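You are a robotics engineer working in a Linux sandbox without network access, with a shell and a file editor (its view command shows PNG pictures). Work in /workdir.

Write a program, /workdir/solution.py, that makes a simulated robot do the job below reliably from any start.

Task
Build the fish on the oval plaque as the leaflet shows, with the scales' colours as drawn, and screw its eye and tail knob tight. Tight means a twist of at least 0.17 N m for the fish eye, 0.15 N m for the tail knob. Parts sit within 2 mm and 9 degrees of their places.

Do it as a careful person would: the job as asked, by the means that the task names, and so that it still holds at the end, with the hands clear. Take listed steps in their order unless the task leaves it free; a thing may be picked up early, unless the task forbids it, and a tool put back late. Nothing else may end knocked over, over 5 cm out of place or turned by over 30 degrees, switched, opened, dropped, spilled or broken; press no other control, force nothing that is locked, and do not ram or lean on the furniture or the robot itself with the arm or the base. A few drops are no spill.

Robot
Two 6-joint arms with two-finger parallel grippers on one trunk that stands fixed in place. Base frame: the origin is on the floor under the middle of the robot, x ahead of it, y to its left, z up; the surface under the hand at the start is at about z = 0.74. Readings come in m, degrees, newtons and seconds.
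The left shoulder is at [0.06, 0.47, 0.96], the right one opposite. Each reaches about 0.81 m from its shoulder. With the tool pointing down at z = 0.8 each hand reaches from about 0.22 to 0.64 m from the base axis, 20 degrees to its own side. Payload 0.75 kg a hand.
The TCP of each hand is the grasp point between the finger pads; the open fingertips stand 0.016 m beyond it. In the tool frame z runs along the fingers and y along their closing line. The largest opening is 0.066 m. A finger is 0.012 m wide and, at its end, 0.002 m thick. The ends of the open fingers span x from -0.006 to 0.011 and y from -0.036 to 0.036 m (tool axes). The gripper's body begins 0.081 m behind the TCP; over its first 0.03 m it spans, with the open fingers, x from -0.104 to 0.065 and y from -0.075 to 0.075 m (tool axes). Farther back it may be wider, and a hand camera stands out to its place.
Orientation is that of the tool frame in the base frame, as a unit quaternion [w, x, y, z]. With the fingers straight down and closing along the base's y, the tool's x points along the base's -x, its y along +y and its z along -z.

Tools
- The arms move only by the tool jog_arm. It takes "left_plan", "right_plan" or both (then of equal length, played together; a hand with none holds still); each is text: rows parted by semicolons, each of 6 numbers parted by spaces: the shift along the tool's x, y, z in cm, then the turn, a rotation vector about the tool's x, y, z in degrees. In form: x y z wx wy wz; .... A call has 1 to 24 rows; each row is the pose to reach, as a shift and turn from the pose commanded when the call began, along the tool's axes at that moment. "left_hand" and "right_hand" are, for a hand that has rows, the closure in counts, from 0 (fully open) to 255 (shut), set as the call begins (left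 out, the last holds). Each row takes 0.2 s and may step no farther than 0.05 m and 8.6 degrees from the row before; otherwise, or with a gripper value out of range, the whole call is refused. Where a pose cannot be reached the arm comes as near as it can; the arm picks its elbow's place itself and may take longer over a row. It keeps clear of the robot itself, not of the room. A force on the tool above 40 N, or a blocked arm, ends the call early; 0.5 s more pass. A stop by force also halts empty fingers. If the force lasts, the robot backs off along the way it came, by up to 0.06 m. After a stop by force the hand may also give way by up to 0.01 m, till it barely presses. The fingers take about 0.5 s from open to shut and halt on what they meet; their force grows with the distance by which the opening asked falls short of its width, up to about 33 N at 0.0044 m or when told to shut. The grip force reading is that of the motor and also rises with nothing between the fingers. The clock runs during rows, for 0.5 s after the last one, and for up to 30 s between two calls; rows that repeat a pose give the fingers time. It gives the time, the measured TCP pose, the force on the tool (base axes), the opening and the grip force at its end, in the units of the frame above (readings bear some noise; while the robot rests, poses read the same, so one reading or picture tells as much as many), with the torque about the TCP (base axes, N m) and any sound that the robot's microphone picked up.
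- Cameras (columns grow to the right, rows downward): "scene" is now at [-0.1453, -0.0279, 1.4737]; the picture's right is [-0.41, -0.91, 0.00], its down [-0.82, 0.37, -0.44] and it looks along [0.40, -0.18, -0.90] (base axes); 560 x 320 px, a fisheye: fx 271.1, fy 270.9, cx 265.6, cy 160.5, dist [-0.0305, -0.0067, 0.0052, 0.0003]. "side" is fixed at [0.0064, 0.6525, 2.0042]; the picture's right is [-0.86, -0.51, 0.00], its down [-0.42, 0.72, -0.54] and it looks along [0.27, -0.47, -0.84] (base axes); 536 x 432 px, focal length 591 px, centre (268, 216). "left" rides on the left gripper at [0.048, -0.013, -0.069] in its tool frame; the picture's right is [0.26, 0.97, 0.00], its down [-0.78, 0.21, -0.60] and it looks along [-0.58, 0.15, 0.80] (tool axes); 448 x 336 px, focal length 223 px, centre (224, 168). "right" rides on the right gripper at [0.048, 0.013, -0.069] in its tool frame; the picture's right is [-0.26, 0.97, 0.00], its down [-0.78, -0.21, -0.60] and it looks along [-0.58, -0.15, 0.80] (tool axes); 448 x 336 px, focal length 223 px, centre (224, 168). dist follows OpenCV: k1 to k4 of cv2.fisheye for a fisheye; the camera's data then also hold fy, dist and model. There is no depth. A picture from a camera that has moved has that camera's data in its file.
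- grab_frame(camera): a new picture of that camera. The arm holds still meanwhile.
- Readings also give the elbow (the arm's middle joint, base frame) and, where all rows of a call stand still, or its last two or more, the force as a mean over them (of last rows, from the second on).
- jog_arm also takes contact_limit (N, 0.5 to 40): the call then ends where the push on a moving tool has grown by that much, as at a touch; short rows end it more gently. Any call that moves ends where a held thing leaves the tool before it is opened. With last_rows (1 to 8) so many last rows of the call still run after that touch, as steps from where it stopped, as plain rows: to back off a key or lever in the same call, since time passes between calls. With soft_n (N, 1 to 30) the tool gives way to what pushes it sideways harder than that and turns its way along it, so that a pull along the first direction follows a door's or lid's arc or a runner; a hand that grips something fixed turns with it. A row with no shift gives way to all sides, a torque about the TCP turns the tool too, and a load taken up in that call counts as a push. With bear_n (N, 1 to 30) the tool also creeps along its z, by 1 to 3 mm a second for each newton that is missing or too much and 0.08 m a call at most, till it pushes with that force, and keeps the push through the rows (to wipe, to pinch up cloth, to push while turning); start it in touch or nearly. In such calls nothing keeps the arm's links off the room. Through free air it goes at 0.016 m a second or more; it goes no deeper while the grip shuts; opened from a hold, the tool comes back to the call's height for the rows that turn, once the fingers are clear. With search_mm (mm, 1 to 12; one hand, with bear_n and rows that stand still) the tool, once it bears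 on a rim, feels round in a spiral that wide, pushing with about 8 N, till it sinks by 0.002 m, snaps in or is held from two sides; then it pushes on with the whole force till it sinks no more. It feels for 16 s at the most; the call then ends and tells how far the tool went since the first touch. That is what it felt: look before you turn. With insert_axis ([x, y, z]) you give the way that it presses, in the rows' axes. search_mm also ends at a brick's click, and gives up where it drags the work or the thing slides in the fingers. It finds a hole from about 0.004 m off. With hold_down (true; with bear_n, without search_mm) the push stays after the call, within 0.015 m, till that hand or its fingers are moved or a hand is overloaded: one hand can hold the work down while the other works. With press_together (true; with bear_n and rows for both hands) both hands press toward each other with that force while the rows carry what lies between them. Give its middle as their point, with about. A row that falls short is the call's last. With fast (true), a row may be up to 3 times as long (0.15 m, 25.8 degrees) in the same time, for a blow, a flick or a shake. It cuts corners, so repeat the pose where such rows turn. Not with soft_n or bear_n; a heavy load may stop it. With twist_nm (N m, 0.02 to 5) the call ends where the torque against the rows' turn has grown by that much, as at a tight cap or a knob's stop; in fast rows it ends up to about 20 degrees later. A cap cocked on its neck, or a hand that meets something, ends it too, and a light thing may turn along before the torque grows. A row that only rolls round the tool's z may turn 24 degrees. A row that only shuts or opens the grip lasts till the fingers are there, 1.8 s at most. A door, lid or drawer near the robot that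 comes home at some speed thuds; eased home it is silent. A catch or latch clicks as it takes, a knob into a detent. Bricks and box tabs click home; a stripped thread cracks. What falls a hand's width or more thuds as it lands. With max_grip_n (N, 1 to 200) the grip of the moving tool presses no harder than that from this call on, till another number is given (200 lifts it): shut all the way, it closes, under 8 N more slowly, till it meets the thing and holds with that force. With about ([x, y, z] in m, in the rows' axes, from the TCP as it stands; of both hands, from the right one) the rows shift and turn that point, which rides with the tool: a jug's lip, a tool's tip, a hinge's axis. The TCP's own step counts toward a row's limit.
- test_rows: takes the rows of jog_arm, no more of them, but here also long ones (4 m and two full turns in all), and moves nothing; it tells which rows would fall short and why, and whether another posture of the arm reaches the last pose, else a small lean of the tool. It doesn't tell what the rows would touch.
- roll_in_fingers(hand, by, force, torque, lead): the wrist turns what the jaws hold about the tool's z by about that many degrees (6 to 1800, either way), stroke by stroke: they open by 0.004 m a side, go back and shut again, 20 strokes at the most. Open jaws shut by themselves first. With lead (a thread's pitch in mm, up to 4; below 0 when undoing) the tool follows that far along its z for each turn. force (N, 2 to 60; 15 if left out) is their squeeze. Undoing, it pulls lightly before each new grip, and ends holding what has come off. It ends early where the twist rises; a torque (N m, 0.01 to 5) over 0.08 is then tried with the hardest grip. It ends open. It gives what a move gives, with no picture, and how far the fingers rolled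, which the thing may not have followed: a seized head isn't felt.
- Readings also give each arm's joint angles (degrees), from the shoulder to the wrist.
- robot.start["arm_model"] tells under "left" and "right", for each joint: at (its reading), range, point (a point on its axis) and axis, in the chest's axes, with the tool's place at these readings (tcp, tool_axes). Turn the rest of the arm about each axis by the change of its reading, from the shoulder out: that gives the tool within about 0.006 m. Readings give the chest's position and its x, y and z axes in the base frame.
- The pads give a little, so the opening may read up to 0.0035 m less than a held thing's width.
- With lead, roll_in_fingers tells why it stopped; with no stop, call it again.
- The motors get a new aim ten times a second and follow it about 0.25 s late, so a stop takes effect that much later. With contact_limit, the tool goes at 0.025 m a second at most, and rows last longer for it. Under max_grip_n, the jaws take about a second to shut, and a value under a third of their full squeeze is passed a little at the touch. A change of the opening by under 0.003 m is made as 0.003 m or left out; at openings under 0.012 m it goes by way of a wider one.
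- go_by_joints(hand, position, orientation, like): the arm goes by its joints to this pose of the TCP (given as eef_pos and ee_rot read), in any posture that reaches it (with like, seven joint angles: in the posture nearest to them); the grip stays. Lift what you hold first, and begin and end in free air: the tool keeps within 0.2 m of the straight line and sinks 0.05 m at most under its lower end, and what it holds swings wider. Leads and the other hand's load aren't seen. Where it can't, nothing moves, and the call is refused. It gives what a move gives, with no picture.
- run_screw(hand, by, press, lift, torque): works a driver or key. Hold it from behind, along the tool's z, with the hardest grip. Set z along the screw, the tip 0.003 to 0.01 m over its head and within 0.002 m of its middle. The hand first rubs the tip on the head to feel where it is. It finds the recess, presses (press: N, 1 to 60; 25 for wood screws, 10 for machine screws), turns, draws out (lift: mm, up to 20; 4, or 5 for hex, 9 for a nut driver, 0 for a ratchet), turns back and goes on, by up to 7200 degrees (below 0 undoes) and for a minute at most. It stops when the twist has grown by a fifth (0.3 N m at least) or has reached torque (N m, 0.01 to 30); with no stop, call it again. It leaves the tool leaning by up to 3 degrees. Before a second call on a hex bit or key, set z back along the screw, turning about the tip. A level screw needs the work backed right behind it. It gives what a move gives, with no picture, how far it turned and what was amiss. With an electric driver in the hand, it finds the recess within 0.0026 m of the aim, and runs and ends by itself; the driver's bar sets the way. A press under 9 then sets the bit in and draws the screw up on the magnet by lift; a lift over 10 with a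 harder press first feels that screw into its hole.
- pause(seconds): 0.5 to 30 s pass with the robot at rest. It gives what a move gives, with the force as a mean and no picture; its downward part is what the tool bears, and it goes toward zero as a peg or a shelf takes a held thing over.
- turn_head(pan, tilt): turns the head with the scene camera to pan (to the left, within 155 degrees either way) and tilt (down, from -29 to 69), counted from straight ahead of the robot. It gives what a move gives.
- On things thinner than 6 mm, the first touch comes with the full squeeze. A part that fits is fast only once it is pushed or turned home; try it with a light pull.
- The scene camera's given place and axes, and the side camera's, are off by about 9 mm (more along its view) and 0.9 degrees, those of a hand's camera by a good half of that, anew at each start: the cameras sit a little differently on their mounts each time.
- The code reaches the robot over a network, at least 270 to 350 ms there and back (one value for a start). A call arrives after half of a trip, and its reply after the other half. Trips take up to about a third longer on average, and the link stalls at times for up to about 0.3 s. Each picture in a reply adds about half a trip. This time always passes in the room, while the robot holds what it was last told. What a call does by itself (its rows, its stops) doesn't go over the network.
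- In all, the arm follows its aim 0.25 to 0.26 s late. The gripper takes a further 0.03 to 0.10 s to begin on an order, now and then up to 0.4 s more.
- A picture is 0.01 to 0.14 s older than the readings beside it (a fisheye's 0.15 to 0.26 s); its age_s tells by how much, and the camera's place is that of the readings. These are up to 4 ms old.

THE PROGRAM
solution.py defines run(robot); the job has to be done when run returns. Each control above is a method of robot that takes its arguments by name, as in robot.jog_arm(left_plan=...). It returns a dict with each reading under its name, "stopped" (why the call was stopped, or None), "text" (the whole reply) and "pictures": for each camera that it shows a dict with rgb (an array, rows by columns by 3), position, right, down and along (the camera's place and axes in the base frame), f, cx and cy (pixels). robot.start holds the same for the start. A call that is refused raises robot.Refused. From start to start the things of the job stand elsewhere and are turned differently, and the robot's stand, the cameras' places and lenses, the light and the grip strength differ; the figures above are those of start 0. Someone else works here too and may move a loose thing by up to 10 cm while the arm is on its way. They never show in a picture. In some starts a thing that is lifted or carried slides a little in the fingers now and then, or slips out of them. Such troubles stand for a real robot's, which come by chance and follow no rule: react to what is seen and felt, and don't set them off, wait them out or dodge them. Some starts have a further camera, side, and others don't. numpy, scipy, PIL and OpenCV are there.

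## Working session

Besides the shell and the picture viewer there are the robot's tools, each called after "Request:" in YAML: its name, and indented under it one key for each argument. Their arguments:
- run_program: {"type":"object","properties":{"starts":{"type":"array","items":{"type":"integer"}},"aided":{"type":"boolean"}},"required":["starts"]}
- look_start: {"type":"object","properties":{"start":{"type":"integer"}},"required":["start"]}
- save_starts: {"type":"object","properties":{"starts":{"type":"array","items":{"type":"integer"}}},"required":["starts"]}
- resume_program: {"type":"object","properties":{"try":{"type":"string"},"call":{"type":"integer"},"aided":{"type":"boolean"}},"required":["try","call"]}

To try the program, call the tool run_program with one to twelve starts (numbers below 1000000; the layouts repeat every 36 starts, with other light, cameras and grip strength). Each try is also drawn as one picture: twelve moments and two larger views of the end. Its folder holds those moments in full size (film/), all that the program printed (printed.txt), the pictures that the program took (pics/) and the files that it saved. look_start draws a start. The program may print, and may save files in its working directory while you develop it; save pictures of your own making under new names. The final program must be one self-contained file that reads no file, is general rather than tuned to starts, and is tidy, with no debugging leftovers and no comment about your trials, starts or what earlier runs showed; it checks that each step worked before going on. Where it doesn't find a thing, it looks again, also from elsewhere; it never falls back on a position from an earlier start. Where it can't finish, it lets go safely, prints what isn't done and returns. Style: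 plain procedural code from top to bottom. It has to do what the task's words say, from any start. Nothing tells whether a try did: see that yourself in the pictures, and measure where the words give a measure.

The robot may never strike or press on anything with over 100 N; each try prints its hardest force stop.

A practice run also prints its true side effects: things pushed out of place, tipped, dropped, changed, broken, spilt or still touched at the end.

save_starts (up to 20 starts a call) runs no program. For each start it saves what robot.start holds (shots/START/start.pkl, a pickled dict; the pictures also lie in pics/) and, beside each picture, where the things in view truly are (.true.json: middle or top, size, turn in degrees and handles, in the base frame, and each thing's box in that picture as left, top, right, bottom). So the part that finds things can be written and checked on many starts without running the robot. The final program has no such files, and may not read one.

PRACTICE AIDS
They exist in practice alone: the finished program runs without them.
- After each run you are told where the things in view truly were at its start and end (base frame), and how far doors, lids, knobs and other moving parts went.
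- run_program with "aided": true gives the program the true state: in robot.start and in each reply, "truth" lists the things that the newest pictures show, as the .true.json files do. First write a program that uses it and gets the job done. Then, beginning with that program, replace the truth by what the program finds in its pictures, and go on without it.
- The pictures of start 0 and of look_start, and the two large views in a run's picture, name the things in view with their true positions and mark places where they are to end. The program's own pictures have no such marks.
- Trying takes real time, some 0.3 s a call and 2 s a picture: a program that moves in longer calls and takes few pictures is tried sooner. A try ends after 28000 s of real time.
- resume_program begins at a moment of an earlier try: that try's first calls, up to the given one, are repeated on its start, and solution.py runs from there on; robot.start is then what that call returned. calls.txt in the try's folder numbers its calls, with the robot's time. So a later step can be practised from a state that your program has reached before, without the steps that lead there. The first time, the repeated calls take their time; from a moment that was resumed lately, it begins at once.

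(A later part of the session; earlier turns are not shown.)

```bash
cd /workdir && cat src/30_fit.py src/35_fingers.py src/40_filter.py
```

```text
# ---------------------------------------------------------------- fitting a shape to a picture

def project(view, points):
    return view.f * points[..., :2] / np.maximum(points[..., 2:], 0.01) + view.centre


def paint(view, shape, T, corner=0, size=None, zoom=1):
    """The shape's label at each pixel of a zoomed window of the view."""
    spots = np.round(((project(view, apply(T, shape.points)) - corner + 0.5) * zoom - 0.5) * 16).astype(np.int32)
    labels = np.zeros(view.rgb.shape[:2] if size is None else size[::-1], np.uint8)
    from_below = -T[:3, 2] @ T[:3, 3] < 0.008
    for label, span, hull in shape.faces[::-1 if from_below else 1]:
        cv2.fillPoly(labels, [cv2.convexHull(spots[span]) if hull else spots[span]], label, 8, 4)
    return labels


def blur(image, sigma):
    return cv2.GaussianBlur(image, (0, 0), sigma).reshape(image.shape)


def grow(mask, pixels):
    disc = cv2.getStructuringElement(cv2.MORPH_ELLIPSE, (2 * pixels + 1, 2 * pixels + 1))
    return cv2.dilate(mask.astype(np.uint8), disc) > 0


def shrink(image, step):
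    h, w = image.shape[0] // step, image.shape[1] // step
    return cv2.resize(image[:h * step, :w * step].astype(np.float32), (w, h), interpolation=cv2.INTER_AREA)


def detail(window, image):
    """The fine structure of an image at the window's usable pixels."""
    masked = image * window.mask
    return (blur(masked, window.fine)[window.used] / window.fine_sum
            - blur(masked, 3 * window.fine)[window.used] / window.wide_sum)


def open_window(view, shape, T, step, fine, free):
    """The picture round the shape, shrunk by step and smoothed by fine; None if too little shows."""
    clear = shrink(free, step) > 0.9
    usable = clear & grow(paint(view, shape, T, 0, clear.shape[::-1], 1 / step), int(2 + 3 * fine))
    if usable.sum() < 60:
        return None
    x, y, w, h = cv2.boundingRect(usable.astype(np.uint8))
    used = np.nonzero(usable[y:y + h, x:x + w])
    mask = usable[y:y + h, x:x + w, None].astype(np.float32)
    window = Record(corner=np.array([x, y]) * step, size=np.array([w, h]), step=step, fine=fine, used=used,
                    mask=mask, fine_sum=blur(mask, fine)[used], wide_sum=blur(mask, 3 * fine)[used])
    window.seen = detail(window, shrink(view.rgb, step)[y:y + h, x:x + w])
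    return window


def coverage(view, window, shape, T):
    """For each pixel of the window, the share that each label covers."""
    labels = paint(view, shape, T, window.corner, window.size * 4, 4 / window.step)
    shares = [cv2.resize(cv2.compare(labels, label + 1, cv2.CMP_EQ), window.size, interpolation=cv2.INTER_AREA)
              for label in range(shape.labels)]
    return np.dstack(shares).astype(np.float32) / 255


def drawn(view, window, image):
    return detail(window, blur(image, view.softness / window.step))


def local_mean(window, values):
    image = np.zeros(window.mask.shape, np.float32)
    image[window.used] = values.sum(1, keepdims=True)
    side = 2 * int(8 * window.fine) + 1
    return cv2.blur(cv2.blur(image, (side, side)), (side, side))[window.used][:, None]


def tint(window, basis, weights):
    """The labels' colours and the local glare that explain the window best, and what they leave."""
    weighted = basis.T * weights
    colours = np.linalg.solve(weighted @ basis + 1e-2 * np.eye(len(weighted)), weighted @ window.seen)
    model = basis @ colours
    floor = 0.1 * (model ** 2).sum(1).mean() + 1e-6
    glare = (local_mean(window, model * window.seen) + floor) / (local_mean(window, model ** 2) + floor)
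    glare = np.clip(glare, 0.3, 2.5)
    return colours.astype(np.float32), glare, window.seen - glare * model


def match(view, shape, T, free, step=1):
    """The share of the picture's detail round the shape that it explains as it is posed."""
    window = open_window(view, shape, T, step, 1.2, free)
    if window is None:
        return 0
    left = tint(window, drawn(view, window, coverage(view, window, shape, T)), 1)[2]
    return 1 - (left ** 2).sum() / ((window.seen ** 2).sum() + 1e-6)


def slide(view, shape, T, spread, step, free):
    """The pose after the shift across the view that matches best, within what its spread allows."""
    window = open_window(view, shape, T, step, 1, free)
    if window is None:
        return T
    to_pixels = np.c_[np.eye(2), -T[:2, 3] / T[2, 3]] @ T[:3, :3] * view.f / T[2, 3] / step
    doubt = to_pixels @ spread[:3, :3] @ to_pixels.T + np.eye(2)
    reach = int(min(3.5 * np.sqrt(doubt.max()), 40))
    mask, rgb = (shrink(free, step) > 0.9).astype(np.float32)[..., None], shrink(view.rgb, step)
    fine, wide = (blur(rgb * mask, sigma) / (blur(mask, sigma) + 1e-6) for sigma in (1, 3))
    (x, y), (w, h) = window.corner // step, window.size + 2 * reach
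    seen = np.pad((fine - wide) * mask, [(reach, reach), (reach, reach), (0, 0)])[y:y + h, x:x + w]
    patterns, sizes, _ = np.linalg.svd(drawn(view, window, coverage(view, window, shape, T)), full_matrices=False)
    stencil, explained = np.zeros(window.mask.shape[:2], np.float32), 0
    for pattern in patterns.T[sizes > 0.05]:
        stencil[window.used] = pattern
        explained += sum(cv2.matchTemplate(plane, stencil, cv2.TM_CCORR) ** 2 for plane in cv2.split(seen))
    total = cv2.matchTemplate((seen ** 2).sum(2) + 0.3, window.mask, cv2.TM_CCORR)
    shifts = np.mgrid[-reach:reach + 1, -reach:reach + 1].T
    merit = explained / total * np.exp(-(shifts @ np.linalg.inv(doubt) * shifts).sum(-1) / 40)
    return shift(*shifts.reshape(-1, 2)[merit.argmax()] * step * T[2, 3] / view.f, 0) @ T


def fit_shape(view, shape, T0, spread, levels, start=None, free=None):
    """Moves the shape from its expected pose T0 in the camera's frame till it matches the picture.

    spread is the covariance of that pose. The result holds the pose, the share of the picture's
    detail that it explains and the information that the picture gives; None if it is out of view.
    """
    free = view.free if free is None else free
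    x = gap(T0, slide(view, shape, T0, spread, min(levels[0][0], 2), free) if start is None else start)
    prior = np.linalg.inv(spread)
    for step, fine in levels:
        window = open_window(view, shape, T0 @ nudge(x), step, fine, free)
        if window is None:
            return None
        weights = np.ones(len(window.seen), np.float32)
        probes = step * fine * norm(T0[:3, 3]) / view.f * np.r_[1, 1, 1, np.ones(3) * 1.5 / shape.radius]
        for turn in range(8):
            basis = drawn(view, window, coverage(view, window, shape, T0 @ nudge(x)))
            colours, glare, left = tint(window, basis, weights)
            misfit = (left ** 2).sum(1)
            weights = 1 / (1 + misfit / (4 * misfit.mean() + 1e-6))
            if turn % 4 == 0:
                changes = [coverage(view, window, shape, T0 @ nudge(x + d))
                           - coverage(view, window, shape, T0 @ nudge(x - d)) for d in np.diag(probes)]
                slopes = np.array([(glare * drawn(view, window, c @ colours)).ravel() for c in changes])
                slopes = slopes / (2 * probes[:, None])
            weighted = slopes * np.repeat(weights, 3) / (40 * fine ** 2 * (weights * misfit).mean() + 1e-6)
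            information = weighted @ slopes.T
            change = np.linalg.solve(information + prior, weighted @ left.ravel() - prior @ x)
            x += change
            if np.abs(change / probes).max() < 0.1:
                break
    score = 1 - misfit.sum() / ((window.seen ** 2).sum() + 1e-6)
    return Record(T=T0 @ nudge(x), x=x, information=information, score=score, strain=x @ prior @ x)


# ---------------------------------------------------------------- the hand in its own camera

def finger_edges(width):
    """Points and directions along the straight edges of both fingertips, in the tool's frame."""
    front, rear = np.array([8.32, 0, 16.14]), np.array([-1.41, 0, 16.14])
    edges = [([14.51, 14.76, -13.86], front + [0, 2.16, 0], np.linspace(0, 0.93, 10)),
             (front, rear, np.linspace(0.2, 0.8, 6)),
             (rear, [-12.01, 2.87, -13.86], np.linspace(0.07, 1.3, 12))]
    points, directions = [], []
    for side in (1, -1):
        for a, b, shares in edges:
            a, b = (np.array([a, b]) * MM + [0, width / 2, 0]) * [1, side, 1]
            points += [a + (b - a) * share for share in shares]
            directions += [(b - a) * side] * len(shares)
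    return np.array(points), np.array(directions)


def fit_mount(views, nominal):
    """The camera's true pose on the hand, from the outline of the open fingers."""
    view = views[0]
    grey = np.percentile([blur(v.rgb.mean(2), 0.7) for v in views], 70, axis=0)
    points, directions = finger_edges(view.width)
    sigmas = np.repeat([0.003, 0.005], 3)
    x = np.zeros(6)
    for reach in (30, 20, 12, 8, 5, 3, 3, 2, 2, 2):
        T = inv(nominal @ nudge(x * sigmas))
        spots = project(view, apply(T, points))
        along = project(view, apply(T, points + directions * 1e-3)) - spots
        across = along[:, ::-1] * [-1, 1] / norm(along)[:, None]
        offsets = np.arange(-reach - 1, reach + 1.01, 0.125)
        probes = spots[:, None] + across[:, None] * offsets[:, None]
        profile = map_coordinates(np.minimum(grey, 70) if reach > 3 else grey, probes.T[::-1], mode="nearest").T
        rise = profile[:, 12:-4] - profile[:, 4:-12]
        best = rise.argmax(1)
        good = (rise.max(1) > (3 if reach > 3 else 8)) & (best > 0) & (best < rise.shape[1] - 1)
        edge = spots + across * offsets[8:-8][best, None]
        for _ in range(3):
            tries = [inv(nominal @ nudge((x + d) * sigmas)) for d in np.r_[[np.zeros(6)], np.eye(6) * 1e-4]]
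            errors = np.array([((project(view, apply(T, points)) - edge) * across).sum(1)[good] for T in tries])
            errors /= 0.15 * reach
            slopes = (errors[1:] - errors[0]) / 1e-4
            weighted = slopes / (1 + errors[0] ** 2)
            x -= np.linalg.solve(weighted @ slopes.T + np.eye(6), weighted @ errors[0] + x)
    return nominal @ nudge(x * sigmas)


def finger_mask(view, mount):
    """The pixels that the fingers hide."""
    blade = np.array([[8.4, 0, 16.2], [8.4, 2.2, 16.2], [-1.5, 0, 16.2], [-1.5, 2.2, 16.2],
                      [24, 0, -56], [24, 33, -56], [-26, 5, -56], [-26, 33, -56]])
    loop = np.array([[17, 17, -24], [17, 28, -24], [20, 38, -33], [20, 100, -58], [30, 100, -65],
                     [30, 3, -65], [-90, 3, -65], [-90, 100, -65], [-20, 17, -24]])
    faces = [(1, (piece + [0, view.width / MM / 2, 0]) * [1, side, 1], True)
             for side in (1, -1) for piece in (blade, loop)]
    return grow(paint(view, make_shape(faces), inv(mount)), 3)


# ---------------------------------------------------------------- what is known of arms and things
#
# One Kalman filter holds each arm's errors and each thing's pose. An arm has six joint offsets,
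# six give-ways under the hand's weight, six joint errors that hold only near one posture and
# a shift of the fingers on the wrist.

ARM_SIGMAS = np.r_[1, 0.6, 0.6, 2.5, 2.5, 2.5, 0.01, 1, 1.5, 1.5, 2, 0.01,
                   0.1, 0.1, 0.1, 0.35, 0.35, 0.2, MM, MM, MM]
ARM_MEANS = np.r_[np.zeros(9), 7.7, 2.5, np.zeros(10)]
ARM_SLOTS = {"left": np.arange(21), "right": np.arange(21, 42)}


def new_filter():
    return Record(x=np.tile(ARM_MEANS, 2), P=np.diag(np.tile(ARM_SIGMAS, 2) ** 2),
                  posture={hand: np.zeros(6) for hand in HANDS})


def likeness(known, hand, q):
    return np.exp(-0.5 * (((q - known.posture[hand]) / 25) ** 2).sum())


def true_tool(known, hand, q, errors=None):
    """Where the tool truly is when the joints read q."""
    e = known.x[ARM_SLOTS[hand]] if errors is None else errors
    bent = q + e[:6] + e[6:12] * sag_levers(hand, q) + e[12:18] * likeness(known, hand, q)
    return forward(hand, bent) @ pose(p=e[18:])


def reading_for(known, hand, T):
    """The pose that the arm reads when the tool truly is at T."""
    read = T
    for _ in range(4):
        q = inverse(hand, read)
        read = forward(hand, q) @ inv(true_tool(known, hand, q)) @ T
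    return read


def variances(sideways, turn, height, tilt):
    """The covariance of a pose with these standard deviations, in m and degrees."""
    return np.diag(np.array([sideways, sideways, height, tilt * DEG, tilt * DEG, turn * DEG]) ** 2)


def on_level(T, spread):
    """A covariance in the table's axes turned into those of the pose T."""
    turn = np.kron(np.eye(2), T[:3, :3])
    return turn.T @ spread @ turn


def loosen(known, thing, sideways, turn, height=0.4 * MM, tilt=0.3):
    """Forgets a thing's pose but for these standard deviations."""
    if thing.slots is None:
        thing.slots = np.arange(6) + len(known.P)
        known.P = np.pad(known.P, (0, 6))
    known.P[thing.slots] = known.P[:, thing.slots] = 0
    known.P[np.ix_(thing.slots, thing.slots)] = on_level(thing.T, variances(sideways, turn, height, tilt))


def jostle(known, thing, sideways, turn):
    """Allows for a thing having slid on the table by about this much."""
    known.P[np.ix_(thing.slots, thing.slots)] += on_level(thing.T, variances(sideways, turn, 0, 0))


def enter_view(known, view):
    """Lets the posture's own errors fade as far as the arm has moved since its last picture."""
    slots, keep = ARM_SLOTS[view.hand][12:18], 0.95 * likeness(known, view.hand, view.q)
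    known.x[slots] *= keep
    known.P[slots] *= keep
    known.P[:, slots] *= keep
    known.P[slots, slots] += (1 - keep ** 2) * ARM_SIGMAS[12:18] ** 2
    known.posture[view.hand] = view.q


def camera_pose(known, view, errors=None):
    return true_tool(known, view.hand, view.q, errors) @ view.mount


def expect(known, view, thing, seat=np.eye(4), play=variances(0.2 * MM, 0.1, 0.2 * MM, 0.1)):
    """The pose in the camera's frame of a thing, or of a part that has some play on a seat of it,
    with its covariance and its slopes by the filter's state."""
    slots = ARM_SLOTS[view.hand]
    T = inv(camera_pose(known, view)) @ thing.T @ seat
    H = np.zeros((6, len(known.P)))
    H[:, thing.slots] = carried_to(seat)
    for slot, d in zip(slots, np.eye(len(slots)) * 1e-4):
        H[:, slot] = gap(T, inv(camera_pose(known, view, known.x[slots] + d)) @ thing.T @ seat) / 1e-4
    return Record(T=T, H=H, play=play, spread=H @ known.P @ H.T + play)


def absorb(known, things, expected, fit):
    """Updates the filter and all things in it with one fit."""
    link = known.P @ expected.H.T
    change = link @ np.linalg.solve(expected.spread, fit.x)
    known.P -= link @ fit.information @ np.linalg.solve(np.eye(6) + expected.spread @ fit.information, link.T)
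    known.P = (known.P + known.P.T) / 2
    known.x += change[:len(known.x)]
    for thing in things:
        thing.T = thing.T @ nudge(change[thing.slots])
```

```bash
cd /workdir && cat src/45_detect.py src/50_move.py
```

```text
# ---------------------------------------------------------------- finding things in a picture

CELL = 0.002
GRID_X, GRID_Y = np.arange(0.16, 0.82, CELL), np.arange(-1.04, 0.62, CELL)
GRID = np.stack(np.meshgrid(GRID_X, GRID_Y, [TABLE_Z + 0.01], indexing="ij"), -1)[:, :, 0].astype(np.float32)
ON_TABLE = np.diag(np.array([0.008, 0.008, 0.008, 0.05, 0.05, 0.3]) ** 2)
LEAST_SCORES = {("scale", "teal"): 0.66, ("scale", "red"): 0.68, ("scale", "white"): 0.8, ("fin", "brass"): 0.6,
                ("tail", "brass"): 0.6, ("head", "brass"): 0.6, ("tail knob", "red"): 0.5, ("eye", "white"): 0.75}


def cells_of(points):
    """Column and row in the table's grid."""
    return np.round((np.asarray(points)[..., 1::-1] - [GRID_Y[0], GRID_X[0]]) / CELL).astype(np.int32)


def footprint(kind, T):
    return apply(T, level(kind.outline, 0))[:, :2]


def footprint_map(things):
    cover = np.zeros(GRID.shape[:2], np.uint8)
    for thing in things:
        cv2.fillPoly(cover, [cells_of(footprint(thing.kind, thing.T))], 1)
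    return cover > 0


def hues(rgb):
    """Redness and blueness, as logarithms of their share against green."""
    logs = np.log(rgb + 8)
    return logs[..., ::2] - logs[..., 1:2]


def unshaded(view):
    """The view with its hues stressed and its light and shade toned down."""
    light = np.log(view.rgb.mean(2) + 20)
    return Record(**{**vars(view), "rgb": np.dstack([hues(view.rgb + 12) * 100, light * 30])})


def opened(mask, cells):
    return grow(~grow(~mask, cells), cells)


def closed(mask, cells):
    return ~grow(~grow(mask, cells), cells)


def from_above(view, camera):
    """The picture laid on the table's grid, and the cells that it shows."""
    points = apply(inv(camera).astype(np.float32), GRID)
    spots = project(view, points).astype(np.float32)
    steep = norm(points) < 2.2 * (camera[2, 3] - TABLE_Z)
    shown = (cv2.remap(view.free.astype(np.uint8), spots, None, cv2.INTER_NEAREST) > 0) & (points[..., 2] > 0.02)
    return cv2.remap(blur(view.rgb, 0.7), spots, None, cv2.INTER_LINEAR), shown & steep


def table_hue(tops):
    """The hue that most of the work area has in these views from above."""
    middle = (GRID[..., 0] > 0.2) & (GRID[..., 0] < 0.6) & (GRID[..., 1] > -0.75) & (GRID[..., 1] < 0.2)
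    samples = np.concatenate([hues(rgb[shown & middle][::7]) for rgb, shown in tops])
    counts, reds, blues = np.histogram2d(*samples.T, bins=100, range=[[-0.5, 0.5]] * 2)
    i, j = np.unravel_index(blur(counts, 2).argmax(), counts.shape)
    return np.array([reds[i], blues[j]], np.float32) + 0.005


def sort_cells(view, camera, wood):
    """What each cell of the table's grid looks like in this view; wood is the table's hue."""
    rgb, shown = from_above(view, camera)
    hue, light = hues(rgb) - wood, rgb.max(2)
    bare = shown & (norm(hue) < 0.07) & (light > 50)
    if bare.sum() < 100:
        bare = shown | ~shown.any()
    usual = np.median(light[bare]) + 1
    weight = shrink(bare & (np.abs(light / usual - 1) < 0.3), 4)
    local = (blur(shrink(light, 4) * weight, 5) + 0.01 * usual) / (blur(weight, 5) + 0.01)
    light = light / cv2.resize(local, light.shape[::-1])
    return Record(shown=shown, hue=hue, light=light,
                  table=shown & (norm(hue) < 0.16) & (light > 0.7) & (light < 1.2),
                  part=shown & ((norm(hue) > np.where(light > 0.7, 0.4, 0.7)) | (light > 1.25) | (hue[..., 0] < -0.2)),
                  board=shown & (light < 0.9) & (hue[..., 0] > 0.09) & (norm(hue) < 0.7),
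                  paper=shown & (light > 1.25) & (norm(hue) < 0.3))


def blobs(mask, least, most):
    """The rows and columns of each patch whose area lies between these."""
    count, labels, stats, _ = cv2.connectedComponentsWithStats(mask.astype(np.uint8))
    for label in range(1, count):
        x, y, w, h, area = stats[label]
        if least < area * CELL ** 2 < most:
            yield np.argwhere(labels[y:y + h, x:x + w] == label) + [y, x]


def match_outline(kind, blob, shown, turns, step=1):
    """For each turn, how well the kind's outline can cover the blob, and its pose for that."""
    half = int(norm(kind.outline).max() / CELL / step) + 2
    margin = 2 * half * step
    corner, size = blob.min(0) - margin, np.ptp(blob, axis=0) + 2 * margin
    inside = np.zeros(size, np.float32)
    inside[tuple((blob - corner).T)] = 1
    visible = np.pad(shown, margin)[corner[0] + margin:, corner[1] + margin:][:size[0], :size[1]]
    inside, visible = shrink(inside, step), shrink(visible, step)
    matches = []
    for turn in turns:
        stencil = np.zeros((2 * half + 1, 2 * half + 1), np.float32)
        outline = footprint(kind, pose(rot_z(turn)))[:, ::-1] / CELL / step + half
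        cv2.fillPoly(stencil, [np.round(outline).astype(np.int32)], 1)
        hit, seen = (cv2.matchTemplate(image, stencil, cv2.TM_CCORR) for image in (inside, visible))
        overlap = hit / (inside.sum() + np.maximum(seen, 0.7 * stencil.sum()) - hit)
        cell = (np.array(np.unravel_index(overlap.argmax(), overlap.shape)) + half + 0.5) * step - 0.5 + corner
        matches.append((overlap.max(), pose(rot_z(turn), np.r_[cell * CELL + [GRID_X[0], GRID_Y[0]], TABLE_Z])))
    peaks = [m for i, m in enumerate(matches) if m[0] >= max(matches[i - 1][0], matches[(i + 1) % len(turns)][0])]
    return sorted(peaks, key=lambda m: -m[0])


def levels_for(view, kind, T, coarse=True):
    """The steps of a fit, from coarse to fine, that suit the size of a part in the picture."""
    pixels = view.f * min(kind.shape.radius, 0.04) / norm(T[:3, 3])
    return [(step, 1.2) for step in (8, 4, 2) if (7 if coarse else 18) * step < pixels] + [(1, 1)]


def colour_of(view, kind, T, wood):
    """The name of the colour that a fitted part shows."""
    labels = paint(view, kind.shape, T)
    inside = ((labels == 3) | (labels == 7) if kind is SCALE else labels > 1) & view.free
    core = ~grow(~inside, 1)
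    hue = hues(view.rgb[core if core.sum() > 12 else inside]) - wood
    if len(hue) < 4:
        return None
    red, blue = np.median(hue, axis=0)
    if red < -0.12:
        return "teal"
    if blue < -0.33 and red < -0.7 * blue:
        return "brass"
    return "red" if red + 0.5 * blue > 0.14 else "white"


def share_shown(view, kind, T):
    spots = np.round(project(view, apply(T, level(kind.outline, kind.tip_height)))).astype(int)
    inside = (spots >= 0).all(1) & (spots < view.free.shape[::-1]).all(1)
    return view.free[spots[inside, 1], spots[inside, 0]].sum() / len(spots)


def find_parts(view, camera, cells, wood, kinds, skip):
    """The loose parts that a view shows outside the cells to skip, posed in the camera's frame."""
    found = []
    for blob in blobs(opened(closed(cells.part & ~skip, 2) & cells.shown, 1), 180e-6, 0.012):
        guesses = []
        for kind in kinds:
            if 0.45 < len(blob) * CELL ** 2 / kind.area < 2:
                turns = [0] if kind in NUTS else range(0, 360, 15)
                guesses += [(o, kind, inv(camera) @ T) for o, T in match_outline(kind, blob, cells.shown, turns)[:4]]
        fits = []
        for overlap, kind, T in guesses:
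            if overlap > max(0.45, max(g[0] for g in guesses) - 0.12):
                fit = fit_shape(view, kind.shape, T, ON_TABLE, levels_for(view, kind, T), T)
                if fit and fit.strain < 16:
                    fit.kind, fit.colour = kind, colour_of(view, kind, fit.T, wood)
                    if fit.score > LEAST_SCORES.get((kind.name, fit.colour), 1):
                        fits.append(fit)
        best = max(fits, key=lambda f: f.score, default=None)
        if best and share_shown(view, best.kind, best.T) > (0.6 if best.colour == "brass" else 0.85):
            found.append(best)
    return found


def fit_fallen(view, camera, kind, spot, lift=0):
    """The best fit of a part that lies in any way near a spot, propped up by about lift."""
    tries = []
    for rest in kind.rests:
        for turn in [0] if kind in NUTS and abs(rest[2, 2]) > 0.9 else range(0, 360, 30):
            lying = pose(rot_z(turn), spot + [0, 0, lift]) @ rest
            T, spread = inv(camera) @ lying, on_level(lying, variances(0.006, 12, 0.005 + lift / 2, 7 + 400 * lift))
            step = min(levels_for(view, kind, T)[0][0], 2)
            start = slide(view, kind.shape, T, spread, step, view.free)
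            tries.append((match(view, kind.shape, start, view.free, step), T, spread, start))
    fits = [fit_shape(view, kind.shape, T, spread, levels_for(view, kind, T), start)
            for _, T, spread, start in sorted(tries, key=lambda entry: -entry[0])[:12]]
    return max((fit for fit in fits if fit), key=lambda fit: fit.score - 0.003 * fit.strain, default=None)


def find_boards(view, camera, wood):
    """Where the plaque may lie going by its outline alone, each pose with its merit."""
    cells, boards = sort_cells(view, camera, wood), []
    for blob in blobs(opened(closed(opened(cells.board, 2), 6), 6), 0.015, 0.1):
        filled = cv2.fillConvexPoly(np.zeros(cells.shown.shape, np.uint8), cv2.convexHull(blob[:, ::-1].copy()), 1)
        overlap, T = match_outline(PLAQUE, np.argwhere((filled > 0) & cells.shown), cells.shown, range(0, 360, 10), 4)[0]
        fit = overlap > 0.6 and fit_shape(view, BOARD, inv(camera) @ T, 4 * ON_TABLE, [(8, 1.5), (4, 1.5), (2, 1.5)])
        if fit:
            boards.append((fit.score * overlap * len(blob) ** 0.5, camera @ fit.T))
    return boards


def bright_dots(view):
    """The pixels of the sixty clearest small bright spots."""
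    grey = blur(np.log(view.rgb.mean(2) + 30), 2.5)
    xx, xy, yy = (cv2.Sobel(grey, -1, 2 - order, order) for order in range(3))
    dots = (xx * yy - xy * xy) * (xx < 0) * ~grow(~view.free, 4)
    rows, columns = np.nonzero((dots > 0) & (dots == cv2.dilate(dots, np.ones((9, 9)))))
    return np.c_[columns, rows][np.argsort(-dots[rows, columns])[:60]].astype(float)


def lock_plaque(view, T):
    """The bare plaque's fit by the pattern of its pegs, from a rough pose in the camera's frame
    that may be half a turn off; None if they don't show."""
    pegs = level([peg[:2] for peg in SCALE_PEGS + FIN_PEGS + [TAIL_PIN, HEAD_PIN]], PEG_TOP) * MM
    dots, camera = bright_dots(view), inv(T)
    rays = np.c_[(dots - view.centre) / view.f, np.ones(len(dots))] @ camera[:3, :3].T
    spots = camera[:3, 3] + rays * (pegs[0, 2] - camera[2, 3]) / rays[:, 2:]
    best = np.ones((len(pegs), 1))
    for turn in np.r_[-21:22:3, 159:202:3]:
        apart = spots - apply(pose(rot_z(turn)), pegs)[:, None]
        tries = [norm(apart - move) for move in apart[norm(apart) < 0.08]]
        best = min(tries + [best], key=lambda misses: np.minimum(misses.min(1), 0.008).sum())
    hit = best.min(1) < 0.006
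    if hit.sum() < 8:
        return None
    _, turn, place = cv2.solvePnP(pegs[hit], (dots[best.argmin(1)[hit]] - view.centre) / view.f, np.eye(3), None,
                                  flags=cv2.SOLVEPNP_SQPNP)
    T = nudge(np.r_[place, turn].ravel())
    fit = fit_shape(view, PEGS, T, ON_TABLE, [(2, 1.2), (1, 1)], T)
    fit = fit and fit_shape(view, PLAQUE.shape, T, ON_TABLE, [(1, 1.2), (1, 1)], fit.T)
    if fit and match(view, RIM, fit.T, view.free) > 0.2:
        return Record(T=fit.T, merit=hit.sum() + fit.score)
    return None


# ---------------------------------------------------------------- moving and looking

OPEN = 0.066
TRAVEL_Z = TABLE_Z + 0.097
ROOMY_X = 0.39
PARKS = {"left": pose(tool_axes(0), [0.36, 0.47, 0.9]), "right": pose(tool_axes(0), [0.36, -0.47, 0.9])}
HAND_POINTS = np.array([[x, y * side, z] for side in (1, -1) for x, y, z in (
    (4, 20, 16), (20, 60, -25), (-25, 60, -25), (25, 75, -50), (-30, 75, -50), (75, 35, -60), (65, 75, -81),
    (-40, 75, -81), (-104, 40, -81), (-104, 40, -115), (80, 75, -130), (-60, 75, -180))]) * MM


def ask(job, control, **arguments):
    reply = getattr(job.robot, control)(**arguments)
    if "time" in reply:
        job.reading = reply
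        for arm in job.arms.values():
            arm.q = read_joints(reply, arm.hand)
    return reply


def tool_pose(job, arm):
    return true_tool(job.known, arm.hand, arm.q)


def opening(job, arm):
    return job.reading[arm.hand + "_width"]


def raised(T, height):
    return shift(0, 0, height) @ T


def at_height(T, z):
    return raised(T, z - T[2, 3])


def swing(job, arm, command):
    """Goes by the joints to a commanded pose; False if the robot finds no way."""
    x, y, z, w = Rotation.from_matrix(command[:3, :3]).as_quat()
    like = np.insert(inverse(arm.hand, command) * JOINT_SIGNS[arm.hand], 2, 0)
    try:
        reply = ask(job, "go_by_joints", hand=arm.hand, position=command[:3, 3].tolist(),
                    orientation=[float(v) for v in (w, x, y, z)], like=like.tolist())
    except job.robot.Refused:
        return False
    arm.command = forward(arm.hand, arm.q) if reply["stopped"] else command
    return True


def relax(job, arm):
    """Commands the arm to rest where it is, after the robot has changed the commanded pose."""
    arm.command = forward(arm.hand, arm.q)
    swing(job, arm, forward(arm.hand, arm.q + trails(arm.hand, arm.q).mean(0)))


def play(job, arm, rows, **options):
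    """Plays nudges of the commanded pose in one call; False if the robot refused or stopped."""
    plan = "; ".join(" ".join(f"{value:.4f}" for value in row * np.repeat([100, 1 / DEG], 3)) for row in rows)
    try:
        reply = ask(job, "jog_arm", **{arm.hand + "_plan": plan}, **options)
    except job.robot.Refused:
        return False
    arm.command = arm.command @ nudge(rows[-1])
    if reply["stopped"] or "out of reach" in reply["text"]:
        relax(job, arm)
    return not reply["stopped"]


def jog(job, arm, commands, width=None):
    """Plays commanded poses, with rows put in where a step is long; False if the robot stopped."""
    options = {} if width is None else {arm.hand + "_hand": int(np.clip(round(255 * (1 - width / OPEN)), 0, 255))}
    poses = []
    for A, B in zip([arm.command] + commands, commands):
        step = gap(A, B)
        count = int(max(norm(step[:3]) / 0.047, norm(step[3:]) / (8.3 * DEG))) + 1
        poses += [A @ nudge(step * (i + 1) / count) for i in range(count)]
    return all(play(job, arm, [gap(arm.command, T) for T in batch], **options)
               for batch in np.array_split(poses, (len(poses) + 23) // 24))


def set_fingers(job, arm, width):
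    jog(job, arm, [arm.command] * 3, width)


def line(hand, start, end, stride):
    """Poses along a straight line; the tool turns as it would if each joint went straight."""
    a, b = inverse(hand, start), inverse(hand, end)
    marks = [forward(hand, a + (b - a) * i / 8) for i in range(9)]
    turn = sum(norm(gap(A, B)[3:]) for A, B in zip(marks, marks[1:]))
    count = int(max(norm(end[:3, 3] - start[:3, 3]) / stride, turn / (7.5 * DEG))) + 1
    return [pose(forward(hand, a + (b - a) * share)[:3, :3], start[:3, 3] + (end[:3, 3] - start[:3, 3]) * share)
            for share in np.arange(1, count + 1) / count]


def follow(job, arm, path, width=None):
    """Takes the tool through true poses; each joint is led by as much as its friction makes it trail."""
    q = arm.q
    trail = np.clip(inverse(arm.hand, arm.command) - q, *trails(arm.hand, q))
    commands = []
    for T in path:
        move = inverse(arm.hand, reading_for(job.known, arm.hand, T)) - q
        taut = np.where(move < 0, *trails(arm.hand, q + move))
        trail += (taut - trail) * np.clip(np.abs(move) / 0.15, 0, 1)
        q = q + move
        commands.append(forward(arm.hand, q + trail))
    return jog(job, arm, commands, width)


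def steer(job, arm, T, width=None, stride=0.006):
    """A short straight move till the tool truly is at T."""
    return follow(job, arm, line(arm.hand, tool_pose(job, arm), T, stride), width)


def rise(job, arm, z=TRAVEL_Z):
    """Straight up, gently at first."""
    T = tool_pose(job, arm)
    heights = [h for h in (0.003, 0.007, 0.013, 0.022, 0.035, 0.055, 0.08) if T[2, 3] + h < z]
    return not heights or follow(job, arm, [raised(T, h) for h in heights] + [at_height(T, z)])


def clearance(job, points):
    """How far each point keeps from the leaflet and from the robot's stand."""
    x, y, z = np.moveaxis(points, -1, 0)
    columns = np.clip((y - GRID_Y[0]) / CELL, 0, len(GRID_Y) - 1).astype(int)
    return np.minimum(job.leaflet[columns] + 0.24 * (z - TABLE_Z) - x, np.maximum(x - 0.174, z - 0.829))


def way_across(job, arm, start, end):
    """A path between two raised poses on which hand and load keep off the table, leaflet and stand."""
    body = HAND_POINTS if arm.load is None else np.r_[HAND_POINTS, apply(arm.held, level(arm.load.kind.outline, 0))]
    wanted = min([0.03] + [clearance(job, apply(T, body)).min() - 0.003 for T in (start, end)])
    near_start, near_end = (shift(ROOMY_X - T[0, 3], 0, 0) @ T for T in (start, end))
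    paths = []
    for stops in ([], [near_start], [near_end], [near_start, near_end]):
        path = sum((line(arm.hand, A, B, 0.035) for A, B in zip([start] + stops, stops + [end])), [])
        path = [raised(T, max(0, TABLE_Z + 0.06 - apply(T, body)[:, 2].min())) for T in path]
        room = min(clearance(job, apply(T, body)).min() for T in path)
        reach = inverse(arm.hand, np.array(path))[:, 2].min() > 25
        paths.append((reach, min(room, wanted), -len(path), path))
        if reach and room >= wanted:
            break
    return max(paths, key=lambda entry: entry[:3])[3]


def travel(job, arm, T, width=None):
    """Up, across and down till the tool truly is at T. The joints rest best after a way down."""
    if not rise(job, arm):
        return False
    over = at_height(T, max(TRAVEL_Z, T[2, 3] + 0.012))
    return follow(job, arm, way_across(job, arm, tool_pose(job, arm), over) + [over] + line(arm.hand, over, T, 0.012), width)


def park(job, arm):
    rise(job, arm)
    if norm(arm.command[:3, 3] - PARKS[arm.hand][:3, 3]) > 0.04:
        follow(job, arm, way_across(job, arm, tool_pose(job, arm), PARKS[arm.hand]))


def make_room(job, arm, *poses):
    """Parks the other arm if it is near these poses."""
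    other, side = (job.arms["left"], 1) if arm.hand == "right" else (job.arms["right"], -1)
    if min(side * (other.command[1, 3] - T[1, 3]) for T in poses) < 0.3:
        park(job, other)


def look(job, arm):
    """A new picture of a hand's camera; the camera's stated place also tells where the joints have crept to."""
    picture = ask(job, "grab_frame", camera=arm.hand)["pictures"][arm.hand]
    arm.q = inverse(arm.hand, inv(arm.stated_bias) @ stated_camera(picture) @ inv(arm.stated_mount))
    view = Record(rgb=picture["rgb"].astype(np.float32), f=picture["f"], softness=0.6, hand=arm.hand, q=arm.q,
                  centre=np.array([picture["cx"], picture["cy"]]) - 0.5, width=opening(job, arm), mount=arm.mount)
    view.free = ~finger_mask(view, arm.mount)
    enter_view(job.known, view)
    return view


def stated_camera(picture):
    return from_axes([picture["right"], picture["down"], picture["along"]], picture["position"])


def bearing(arm, point):
    """The heading from the arm's shoulder to a point."""
    return np.arctan2(*(point - SHOULDER[arm.hand])[1::-1]) / DEG


def aimed_at(arm, point, axes, distance):
    """The tool pose with these axes from which a point shows above the fingers."""
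    return pose(axes, point - axes @ apply(arm.mount, np.array([0, -0.36, 0.93]) * distance))
```

```bash
cd /workdir && cat src/55_survey.py src/60_plan.py src/65_search.py
```

```text
# ---------------------------------------------------------------- keeping track of things

LOOSE_KINDS = [SCALE, FIN, TAIL, HEAD, KNOB, EYE]
CAMERA_PLACES = {"left": (0.0478, -0.0127, -0.0694), "right": (0.0478, 0.0127, -0.0694)}
STATIONS = {"right": [(0.35, -0.12), (0.36, -0.42), (0.35, -0.72)], "left": [(0.35, 0.06), (0.36, 0.28)]}


def new_job(robot):
    """parts are the loose parts that are known; fitted are those on the plaque, in their order."""
    job = Record(robot=robot, reading=robot.start, known=new_filter(), arms={}, plaque=None, parts=[], fitted=[],
                 table=np.zeros(GRID.shape[:2], bool), paper=np.zeros(GRID.shape[:2], bool),
                 leaflet=np.full(len(GRID_Y), np.inf))
    for hand in HANDS:
        q, camera = read_joints(robot.start, hand), stated_camera(robot.start["pictures"][hand])
        tool = forward(hand, q)
        mount = pose((inv(tool) @ camera)[:3, :3], CAMERA_PLACES[hand])
        job.arms[hand] = Record(hand=hand, q=q, command=tool, stated_mount=mount, stated_bias=camera @ inv(tool @ mount),
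                                mount=mount, wood=None, load=None, gripped=None, held=None)
    return job


def new_thing(job, kind, colour, T):
    thing = Record(kind=kind, colour=colour, T=flat(T), slots=None, sightings=0, tilt_doubt=0.3)
    loosen(job.known, thing, 0.03, 15)
    return thing


def flat(T):
    return pose(rot_z(yaw_of(T)), [T[0, 3], T[1, 3], TABLE_Z])


def name_of(thing):
    return f"{thing.colour} scale" if thing.kind is SCALE else thing.kind.name


def alike(a, b):
    return a.kind is b.kind and a.colour == b.colour


def without(things, thing):
    return [other for other in things if other is not thing]


def silhouettes(job, view):
    """The pixels of each fitted part, and those that neither the fingers nor the hand's load hide."""
    plaque, arm = inv(camera_pose(job.known, view)) @ job.plaque.T, job.arms[view.hand]
    free = view.free
    if arm.load is not None:
        free = free & ~grow(paint(view, arm.load.kind.shape, inv(arm.mount) @ arm.held), 6)
    return [paint(view, part.kind.shape, plaque @ part.seat) > 0 for part in job.fitted], free


def union(masks, like):
    return np.any([np.zeros_like(like)] + masks, axis=0)


def track_plaque(job, view, start=None):
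    """Refines the plaque's pose, and with it the arm's; False if the view doesn't confirm it."""
    expected = expect(job.known, view, job.plaque)
    masks, free = silhouettes(job, view)
    levels = [(4, 1.2), (2, 1.2), (1, 1)] if start is None else [(1, 1)]
    fit = fit_shape(view, PLAQUE.shape, expected.T, expected.spread, levels, start, free & ~grow(union(masks, free), 5))
    if not fit or fit.score < 0.4 or fit.strain > 40:
        return False
    absorb(job.known, [job.plaque] + job.parts, expected, fit)
    return True


def track_work(job, view):
    """Refines the plaque's pose by its own marks and by the fitted parts that show best."""
    confirmed = track_plaque(job, view)
    masks, free = silhouettes(job, view)
    shown = [free & ~grow(union(masks[i + 1:], free), 4) & (grow(mask, 3) | ~union(masks[:i], free))
             for i, mask in enumerate(masks)]
    merits = [(mask & clear).sum() ** 0.5 * (mask & clear).sum() / (mask.sum() + 1) for mask, clear in zip(masks, shown)]
    for i in np.argsort(merits)[::-1][:2]:
        part = job.fitted[i]
        expected = expect(job.known, view, job.plaque, part.seat, variances(0.5 * MM, 2, 0.8 * MM, 1))
        fit = merits[i] > 15 and fit_shape(view, part.kind.shape, expected.T, expected.spread,
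                                           levels_for(view, part.kind, expected.T), free=shown[i])
        if fit and fit.score > 0.55 and fit.strain < 20:
            absorb(job.known, [job.plaque] + job.parts, expected, fit)
            confirmed = True
    return confirmed


def track_part(job, view, part, start=None, least=0.4):
    """Refines a loose part's pose; False if the view doesn't confirm it."""
    expected = expect(job.known, view, part)
    fit = fit_shape(view, part.kind.shape, expected.T, expected.spread,
                    levels_for(view, part.kind, expected.T, start is None), start)
    if not fit or fit.score < least or fit.strain > 30:
        return False
    fit.information /= 4
    absorb(job.known, [job.plaque] + job.parts, expected, fit)
    return True


def same_part(job, view, part, fit):
    if not alike(part, fit):
        return False
    expected = expect(job.known, view, part)
    return norm(gap(expected.T, fit.T)[:2]) < min(0.045, 0.018 + 3 * np.sqrt(expected.spread[:2, :2].trace()))


def lies_within(part, other):
    spot = apply(inv(other.T), part.T[:3, 3])[:2]
    return other.kind.area > part.kind.area and cv2.pointPolygonTest(other.kind.outline.astype(np.float32), spot, False) > 0


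def take_stock(job, view, kinds=LOOSE_KINDS):
    """Enters the loose parts that a view shows, but none that is only a piece of a larger one."""
    camera, wood = camera_pose(job.known, view), job.arms[view.hand].wood
    cells = sort_cells(view, camera, wood)
    for fit in sorted(find_parts(view, camera, cells, wood, kinds, footprint_map([job.plaque])), key=lambda f: -f.score):
        part = next((part for part in job.parts if same_part(job, view, part, fit)), None)
        if part is None:
            part = new_thing(job, fit.kind, fit.colour, camera_pose(job.known, view) @ fit.T)
            job.parts.append(part)
        part.sightings += track_part(job, view, part, fit.T)
    job.parts = [part for part in job.parts if part.sightings and not any(lies_within(part, p) for p in job.parts)]


# ---------------------------------------------------------------- surveying the table

def sweep(job, arm, aside=0.0, heading=0):
    """Pictures of this arm's side of the table."""
    views = []
    for i, (x, y) in enumerate(STATIONS[arm.hand]):
        for ahead, pitch in ((-0.05, -22), (0.03, -6), (0.1, 10))[::-1 if i % 2 else 1]:
            if swing(job, arm, pose(tool_axes(heading, pitch), [x + ahead, y + aside, 1.02])):
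                views.append(look(job, arm))
    swing(job, arm, PARKS[arm.hand])
    return views


def chart(job, views):
    """Marks where these views show bare table and where paper."""
    for view in views:
        cells = sort_cells(view, camera_pose(job.known, view), job.arms[view.hand].wood)
        job.table |= opened(closed(cells.table, 2), 4)
        job.paper |= cells.paper & ~grow(footprint_map([job.plaque] + job.parts), 8)


def circle_round(job, arm, point):
    """Pictures of a point from several sides."""
    views = []
    for turn, pitch, distance in ((-80, 0, 0.22), (-20, -10, 0.25), (110, 0, 0.22), (50, -15, 0.24), (50, 0, 0.19)):
        tool = aimed_at(arm, point, tool_axes(bearing(arm, point) + turn, pitch), distance)
        if swing(job, arm, reading_for(job.known, arm.hand, tool)):
            views.append(look(job, arm))
    return views


def measure_plaque(job, views, board):
    """Measures the plaque, and with it the arm, from views of a board; False if that isn't the plaque."""
    fits = [(view, lock_plaque(view, inv(camera_pose(job.known, view)) @ board)) for view in views]
    fits = sorted([(view, fit) for view, fit in fits if fit], key=lambda pair: -pair[1].merit)
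    for view, fit in fits:
        if job.plaque is None:
            job.plaque = new_thing(job, PLAQUE, "brown", camera_pose(job.known, view) @ fit.T)
            loosen(job.known, job.plaque, 0.03, 10, tilt=0.1)
        job.known.P[ARM_SLOTS[view.hand][:6], ARM_SLOTS[view.hand][:6]] += 0.1 ** 2
        enter_view(job.known, view)
        track_plaque(job, view, fit.T)
    return bool(fits)


def locate_plaque(job, views):
    """Takes a closer look at the likeliest boards in these views till one is the plaque."""
    arm = job.arms["right"]
    boards = [board for view in views for board in find_boards(view, camera_pose(job.known, view), arm.wood)]
    return any(measure_plaque(job, circle_round(job, arm, apply(flat(T), OVAL_MIDDLE + [0, 0, 0.02])), flat(T))
               for _, T in sorted(boards, key=lambda board: -board[0])[:3])


def survey(job):
    """Measures both cameras' mounts and finds plaque, leaflet and parts; False without the plaque."""
    for hand in sorted(HANDS, key=lambda h: -abs(job.arms[h].command[1, 3])):
        swing(job, job.arms[hand], at_height(PARKS[hand], 1.0))
    views = {}
    for hand, arm in job.arms.items():
        if opening(job, arm) < OPEN - 2 * MM:
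            set_fingers(job, arm, OPEN)
        views[hand] = sweep(job, arm)
        arm.mount = fit_mount(views[hand], arm.stated_mount)
        for view in views[hand]:
            view.mount, view.free = arm.mount, ~finger_mask(view, arm.mount)
        arm.wood = table_hue([from_above(view, camera_pose(job.known, view)) for view in views[hand]])
    if not (locate_plaque(job, views["right"]) or locate_plaque(job, sweep(job, job.arms["right"], 0.12, 20))):
        return False
    for view in views["right"] + views["left"]:
        enter_view(job.known, view)
        take_stock(job, view)
    chart(job, views["right"] + views["left"])
    job.leaflet = leaflet_front(job)
    job.table = closed(job.table | grow(footprint_map([job.plaque] + job.parts), 6), 6)
    job.spot_efforts = spot_efforts(job)
    return True


# ---------------------------------------------------------------- choosing hand, grasp and relay spot

HEADINGS = np.arange(0, 360, 15)
PITCHES = np.array([-24, -12, 0, 8, 16, 24, 32, 40, 48])
GRASP_AXES = np.array([[tool_axes(heading, pitch) for pitch in PITCHES] for heading in HEADINGS])
PAD_X, TIP_Z = 3.4 * MM, 16.1 * MM
SPOTS = GRID[25:-60:10, 50:-50:10].reshape(-1, 3).astype(float) * [1, 1, 0] + [0, 0, TABLE_Z]
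CAMERA_POINTS = np.array([[x, y, z] for x, z in ((75, -60), (65, -81)) for y in (-35, 0, 35)]) * MM
RELAY_COST = 4


def leaflet_front(job):
    """For each column of the table's grid, the x at which the leaflet's foot stands."""
    front = np.full(len(GRID_Y), 9.0)
    for blob in blobs(closed(job.paper & (GRID[..., 0] > 0.5) & ~opened(job.table, 6), 3), 0.004, 1):
        np.minimum.at(front, blob[:, 1], GRID_X[blob[:, 0]])
    return minimum_filter1d(median_filter(front, 21), 15)


def grasp_poses(kind):
    """The tool's pose in a part's frame for each heading and pitch."""
    pad = [0 if kind in NUTS else PAD_X, 0, TIP_Z]
    grasps = np.tile(np.eye(4), GRASP_AXES.shape[:2] + (1, 1))
    grasps[..., :3, :3] = GRASP_AXES
    grasps[..., :3, 3] = -GRASP_AXES @ pad
    grasps[..., 2, 3] += kind.tip_height + 4 * MM * np.abs(np.sin(PITCHES * DEG))
    return grasps


def effort(job, hand, tools):
    """How awkward each tool pose is for an arm; infinite where it can't or mustn't go."""
    q = inverse(hand, tools)
    room = clearance(job, np.swapaxes(tools[..., :3, :3] @ HAND_POINTS.T + tools[..., :3, 3:], -1, -2)).min(-1)
    margins = [(q[..., 2] - 33) / 25, (172 - q[..., 2]) / 8, (120 - np.abs(q[..., 3])) / 70, (q[..., 4] - 12) / 15,
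               (118 - q[..., 4]) / 10, (163 - np.abs(q[..., 5])) / 20, (room - 0.006) / 0.025]
    cost = sum(np.where(m < 0, np.inf, 3 * np.clip(1 - m, 0, 1) ** 2) for m in margins)
    return cost + np.arccos(np.clip(-tools[..., 2, 2], -1, 1)) / (25 * DEG)


def spot_efforts(job):
    """For each hand, the effort of each grasp at each spot of the table."""
    tools = np.tile(grasp_poses(SCALE), (len(SPOTS), 1, 1, 1, 1))
    tools[..., :3, 3] += SPOTS[:, None, None]
    return {hand: np.array([effort(job, hand, part) for part in tools], np.float32) for hand in HANDS}


def room_at_spots(job, part):
    """How much bare table there would be round the part at each spot."""
    bare = job.table & ~footprint_map([job.plaque] + without(job.parts, part))
    column, row = cells_of(SPOTS).T
    return cv2.distanceTransform(np.pad(bare, 1).astype(np.uint8), cv2.DIST_L2, 5)[row + 1, column + 1] * CELL \
        - max(part.kind.shape.radius, 0.025)


def fitting_efforts(job, part, seat):
    """The effort of setting the part on its seat with each grasp."""
    cost = effort(job, "right", job.plaque.T @ seat @ grasp_poses(part.kind))
    cost += np.where(PITCHES > 30, np.inf, np.abs(PITCHES) / 12)
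    if part.kind in NUTS:
        return np.where(PITCHES == 0, cost.min(0, keepdims=True), np.inf) + 0 * HEADINGS[:, None]
    trailing = {"scale": 180, "fin": 0, "tail": 180, "head": 0}[part.kind.name]
    return cost + 1.5 * (1 - np.cos((HEADINGS - trailing) * DEG))[:, None]


def crowding(job, part, points):
    """Infinite for each set of the hand's points that would touch the plaque or another part."""
    heights = np.maximum(0.028 * grow(footprint_map(without(job.parts, part)), 10),
                         0.05 * grow(footprint_map([job.plaque]), 2))
    column, row = np.moveaxis(np.clip(cells_of(points), 0, np.array(heights.shape[::-1]) - 1), -1, 0)
    return np.where((points[..., 2] < TABLE_Z + heights[row, column]).any(-1), np.inf, 0)


def resting_spot(job, arm):
    """Where on the table the held part is best set down."""
    room = room_at_spots(job, arm.load)
    usable = np.flatnonzero(room >= min(0.015, room.max()))[::3]
    spots = np.array([pose(rot_z(turn), spot) for spot in SPOTS[usable] for turn in HEADINGS[::3]])
    way = norm(spots[:, :3, 3] - tool_pose(job, arm)[:3, 3])
    return spots[(np.minimum(effort(job, arm.hand, spots @ inv(arm.held)), 100) + 5 * way).argmin()]


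def plan_move(job, part, seat, failures):
    """The next move of a part toward its seat: hand, grasp and, if it has to be set down on the way, where.

    After each failure another side of the part is preferred.
    """
    grasps = grasp_poses(part.kind)
    body = np.swapaxes(grasps[..., :3, :3] @ CAMERA_POINTS.T + grasps[..., :3, 3:], -1, -2)
    room = room_at_spots(job, part)
    usable = np.flatnonzero(room > 0.008)
    goal = (job.plaque.T @ seat)[:3, 3]
    detour = norm(SPOTS[usable] - part.T[:3, 3]) + norm(SPOTS[usable] - goal)
    stop = RELAY_COST + 2 * detour + 2 * np.clip(1 - room[usable] / 0.03, 0, 1)
    onward = {"left": np.full(GRASP_AXES.shape[:2], np.inf), "right": fitting_efforts(job, part, seat)}
    relays = {hand: np.full(GRASP_AXES.shape[:2] + (2,), -1) for hand in HANDS}
    crowded = crowding(job, part, SPOTS[usable, None, None, None] + body)
    efforts = {hand: job.spot_efforts[hand][usable] + crowded for hand in HANDS}
    for _ in range(3 if len(usable) else 0):
        for turn in range(len(HEADINGS)):
            there = {hand: np.roll(efforts[hand], -turn, 1) for hand in HANDS}
            rest = stop + np.min([(there[hand] + onward[hand]).min((1, 2)) for hand in HANDS], 0)
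            for hand in HANDS:
                total = there[hand] + rest[:, None, None]
                better = total.min(0) < onward[hand]
                onward[hand] = np.minimum(onward[hand], total.min(0))
                relays[hand][better] = np.c_[usable[total.argmin(0)[better]], np.full(better.sum(), turn)]
    plans, dislike = [], min(failures, 3) * np.cos((HEADINGS[:, None] + 137 * failures) * DEG) * 0.7
    for hand in HANDS:
        total = effort(job, hand, part.T @ grasps) + crowding(job, part, apply(part.T, body)) + dislike + onward[hand]
        best = np.unravel_index(total.argmin(), total.shape)
        spot, turn = relays[hand][best]
        plans.append(Record(cost=total[best], part=part, arm=job.arms[hand], grasp=grasps[best],
                            relay=pose(rot_z(HEADINGS[turn]), SPOTS[spot]) if spot >= 0 else None))
    return min(plans, key=lambda plan: plan.cost)


# ---------------------------------------------------------------- looking for what is lost

def viewpoint(job, arm, point, distance, turn=0):
    """An easy tool pose from which a point shows, with the camera about that far round from the shoulder's side."""
    tools = np.array([[aimed_at(arm, point, axes, distance) for axes in row] for row in GRASP_AXES])
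    cost = np.minimum(effort(job, arm.hand, tools), 1000) + np.abs(wrap(HEADINGS - bearing(arm, point) - turn))[:, None] / 20
    return tools[np.unravel_index(cost.argmin(), cost.shape)] if cost.min() < 1000 else PARKS[arm.hand]


def regain_plaque(job):
    """Looks at the plaque from above, and finds it anew if it has been moved; False if it doesn't show."""
    arm, last = job.arms["right"], job.plaque.T
    for turn in (0, 70, -70):
        travel(job, arm, viewpoint(job, arm, last[:3, 3], 0.3, turn))
        view = look(job, arm)
        camera = camera_pose(job.known, view)
        for T in [last] + [T for _, T in find_boards(view, camera, arm.wood)]:
            job.plaque.T = at_height(flat(T), last[2, 3])
            loosen(job.known, job.plaque, 0.006, 3, tilt=0.1)
            if abs(yaw_of(inv(last) @ T)) < 90 and track_work(job, view):
                return True
    job.plaque.T = last
    return False


def look_round(job, arm, part):
    """Looks for a part near where it was last."""
    count = sum(alike(other, part) for other in job.parts)
    for distance, turn in ((0.2, 0), (0.27, 90), (0.27, -90)):
        travel(job, arm, viewpoint(job, arm, flat(part.T)[:3, 3], distance, turn), OPEN)
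        take_stock(job, look(job, arm), [part.kind])
        if sum(alike(other, part) for other in job.parts) > count:
            dbg('FOUND AGAIN', job.parts[-1].T[:3, 3])
            return
    dbg('LOST')


def search_table(job, step, failures):
    """Sweeps the table for a missing part, from other places after each failure."""
    aside, heading = ((0.1, 25), (-0.1, -25), (0, 100), (0, -100))[failures % 4]
    for arm in job.arms.values():
        park(job, arm)
    for hand in HANDS[::1 if step.kind is SCALE else -1]:
        for view in sweep(job, job.arms[hand], aside, heading):
            enter_view(job.known, view)
            take_stock(job, view, [step.kind])
        if any(alike(part, step) for part in job.parts):
            return
```

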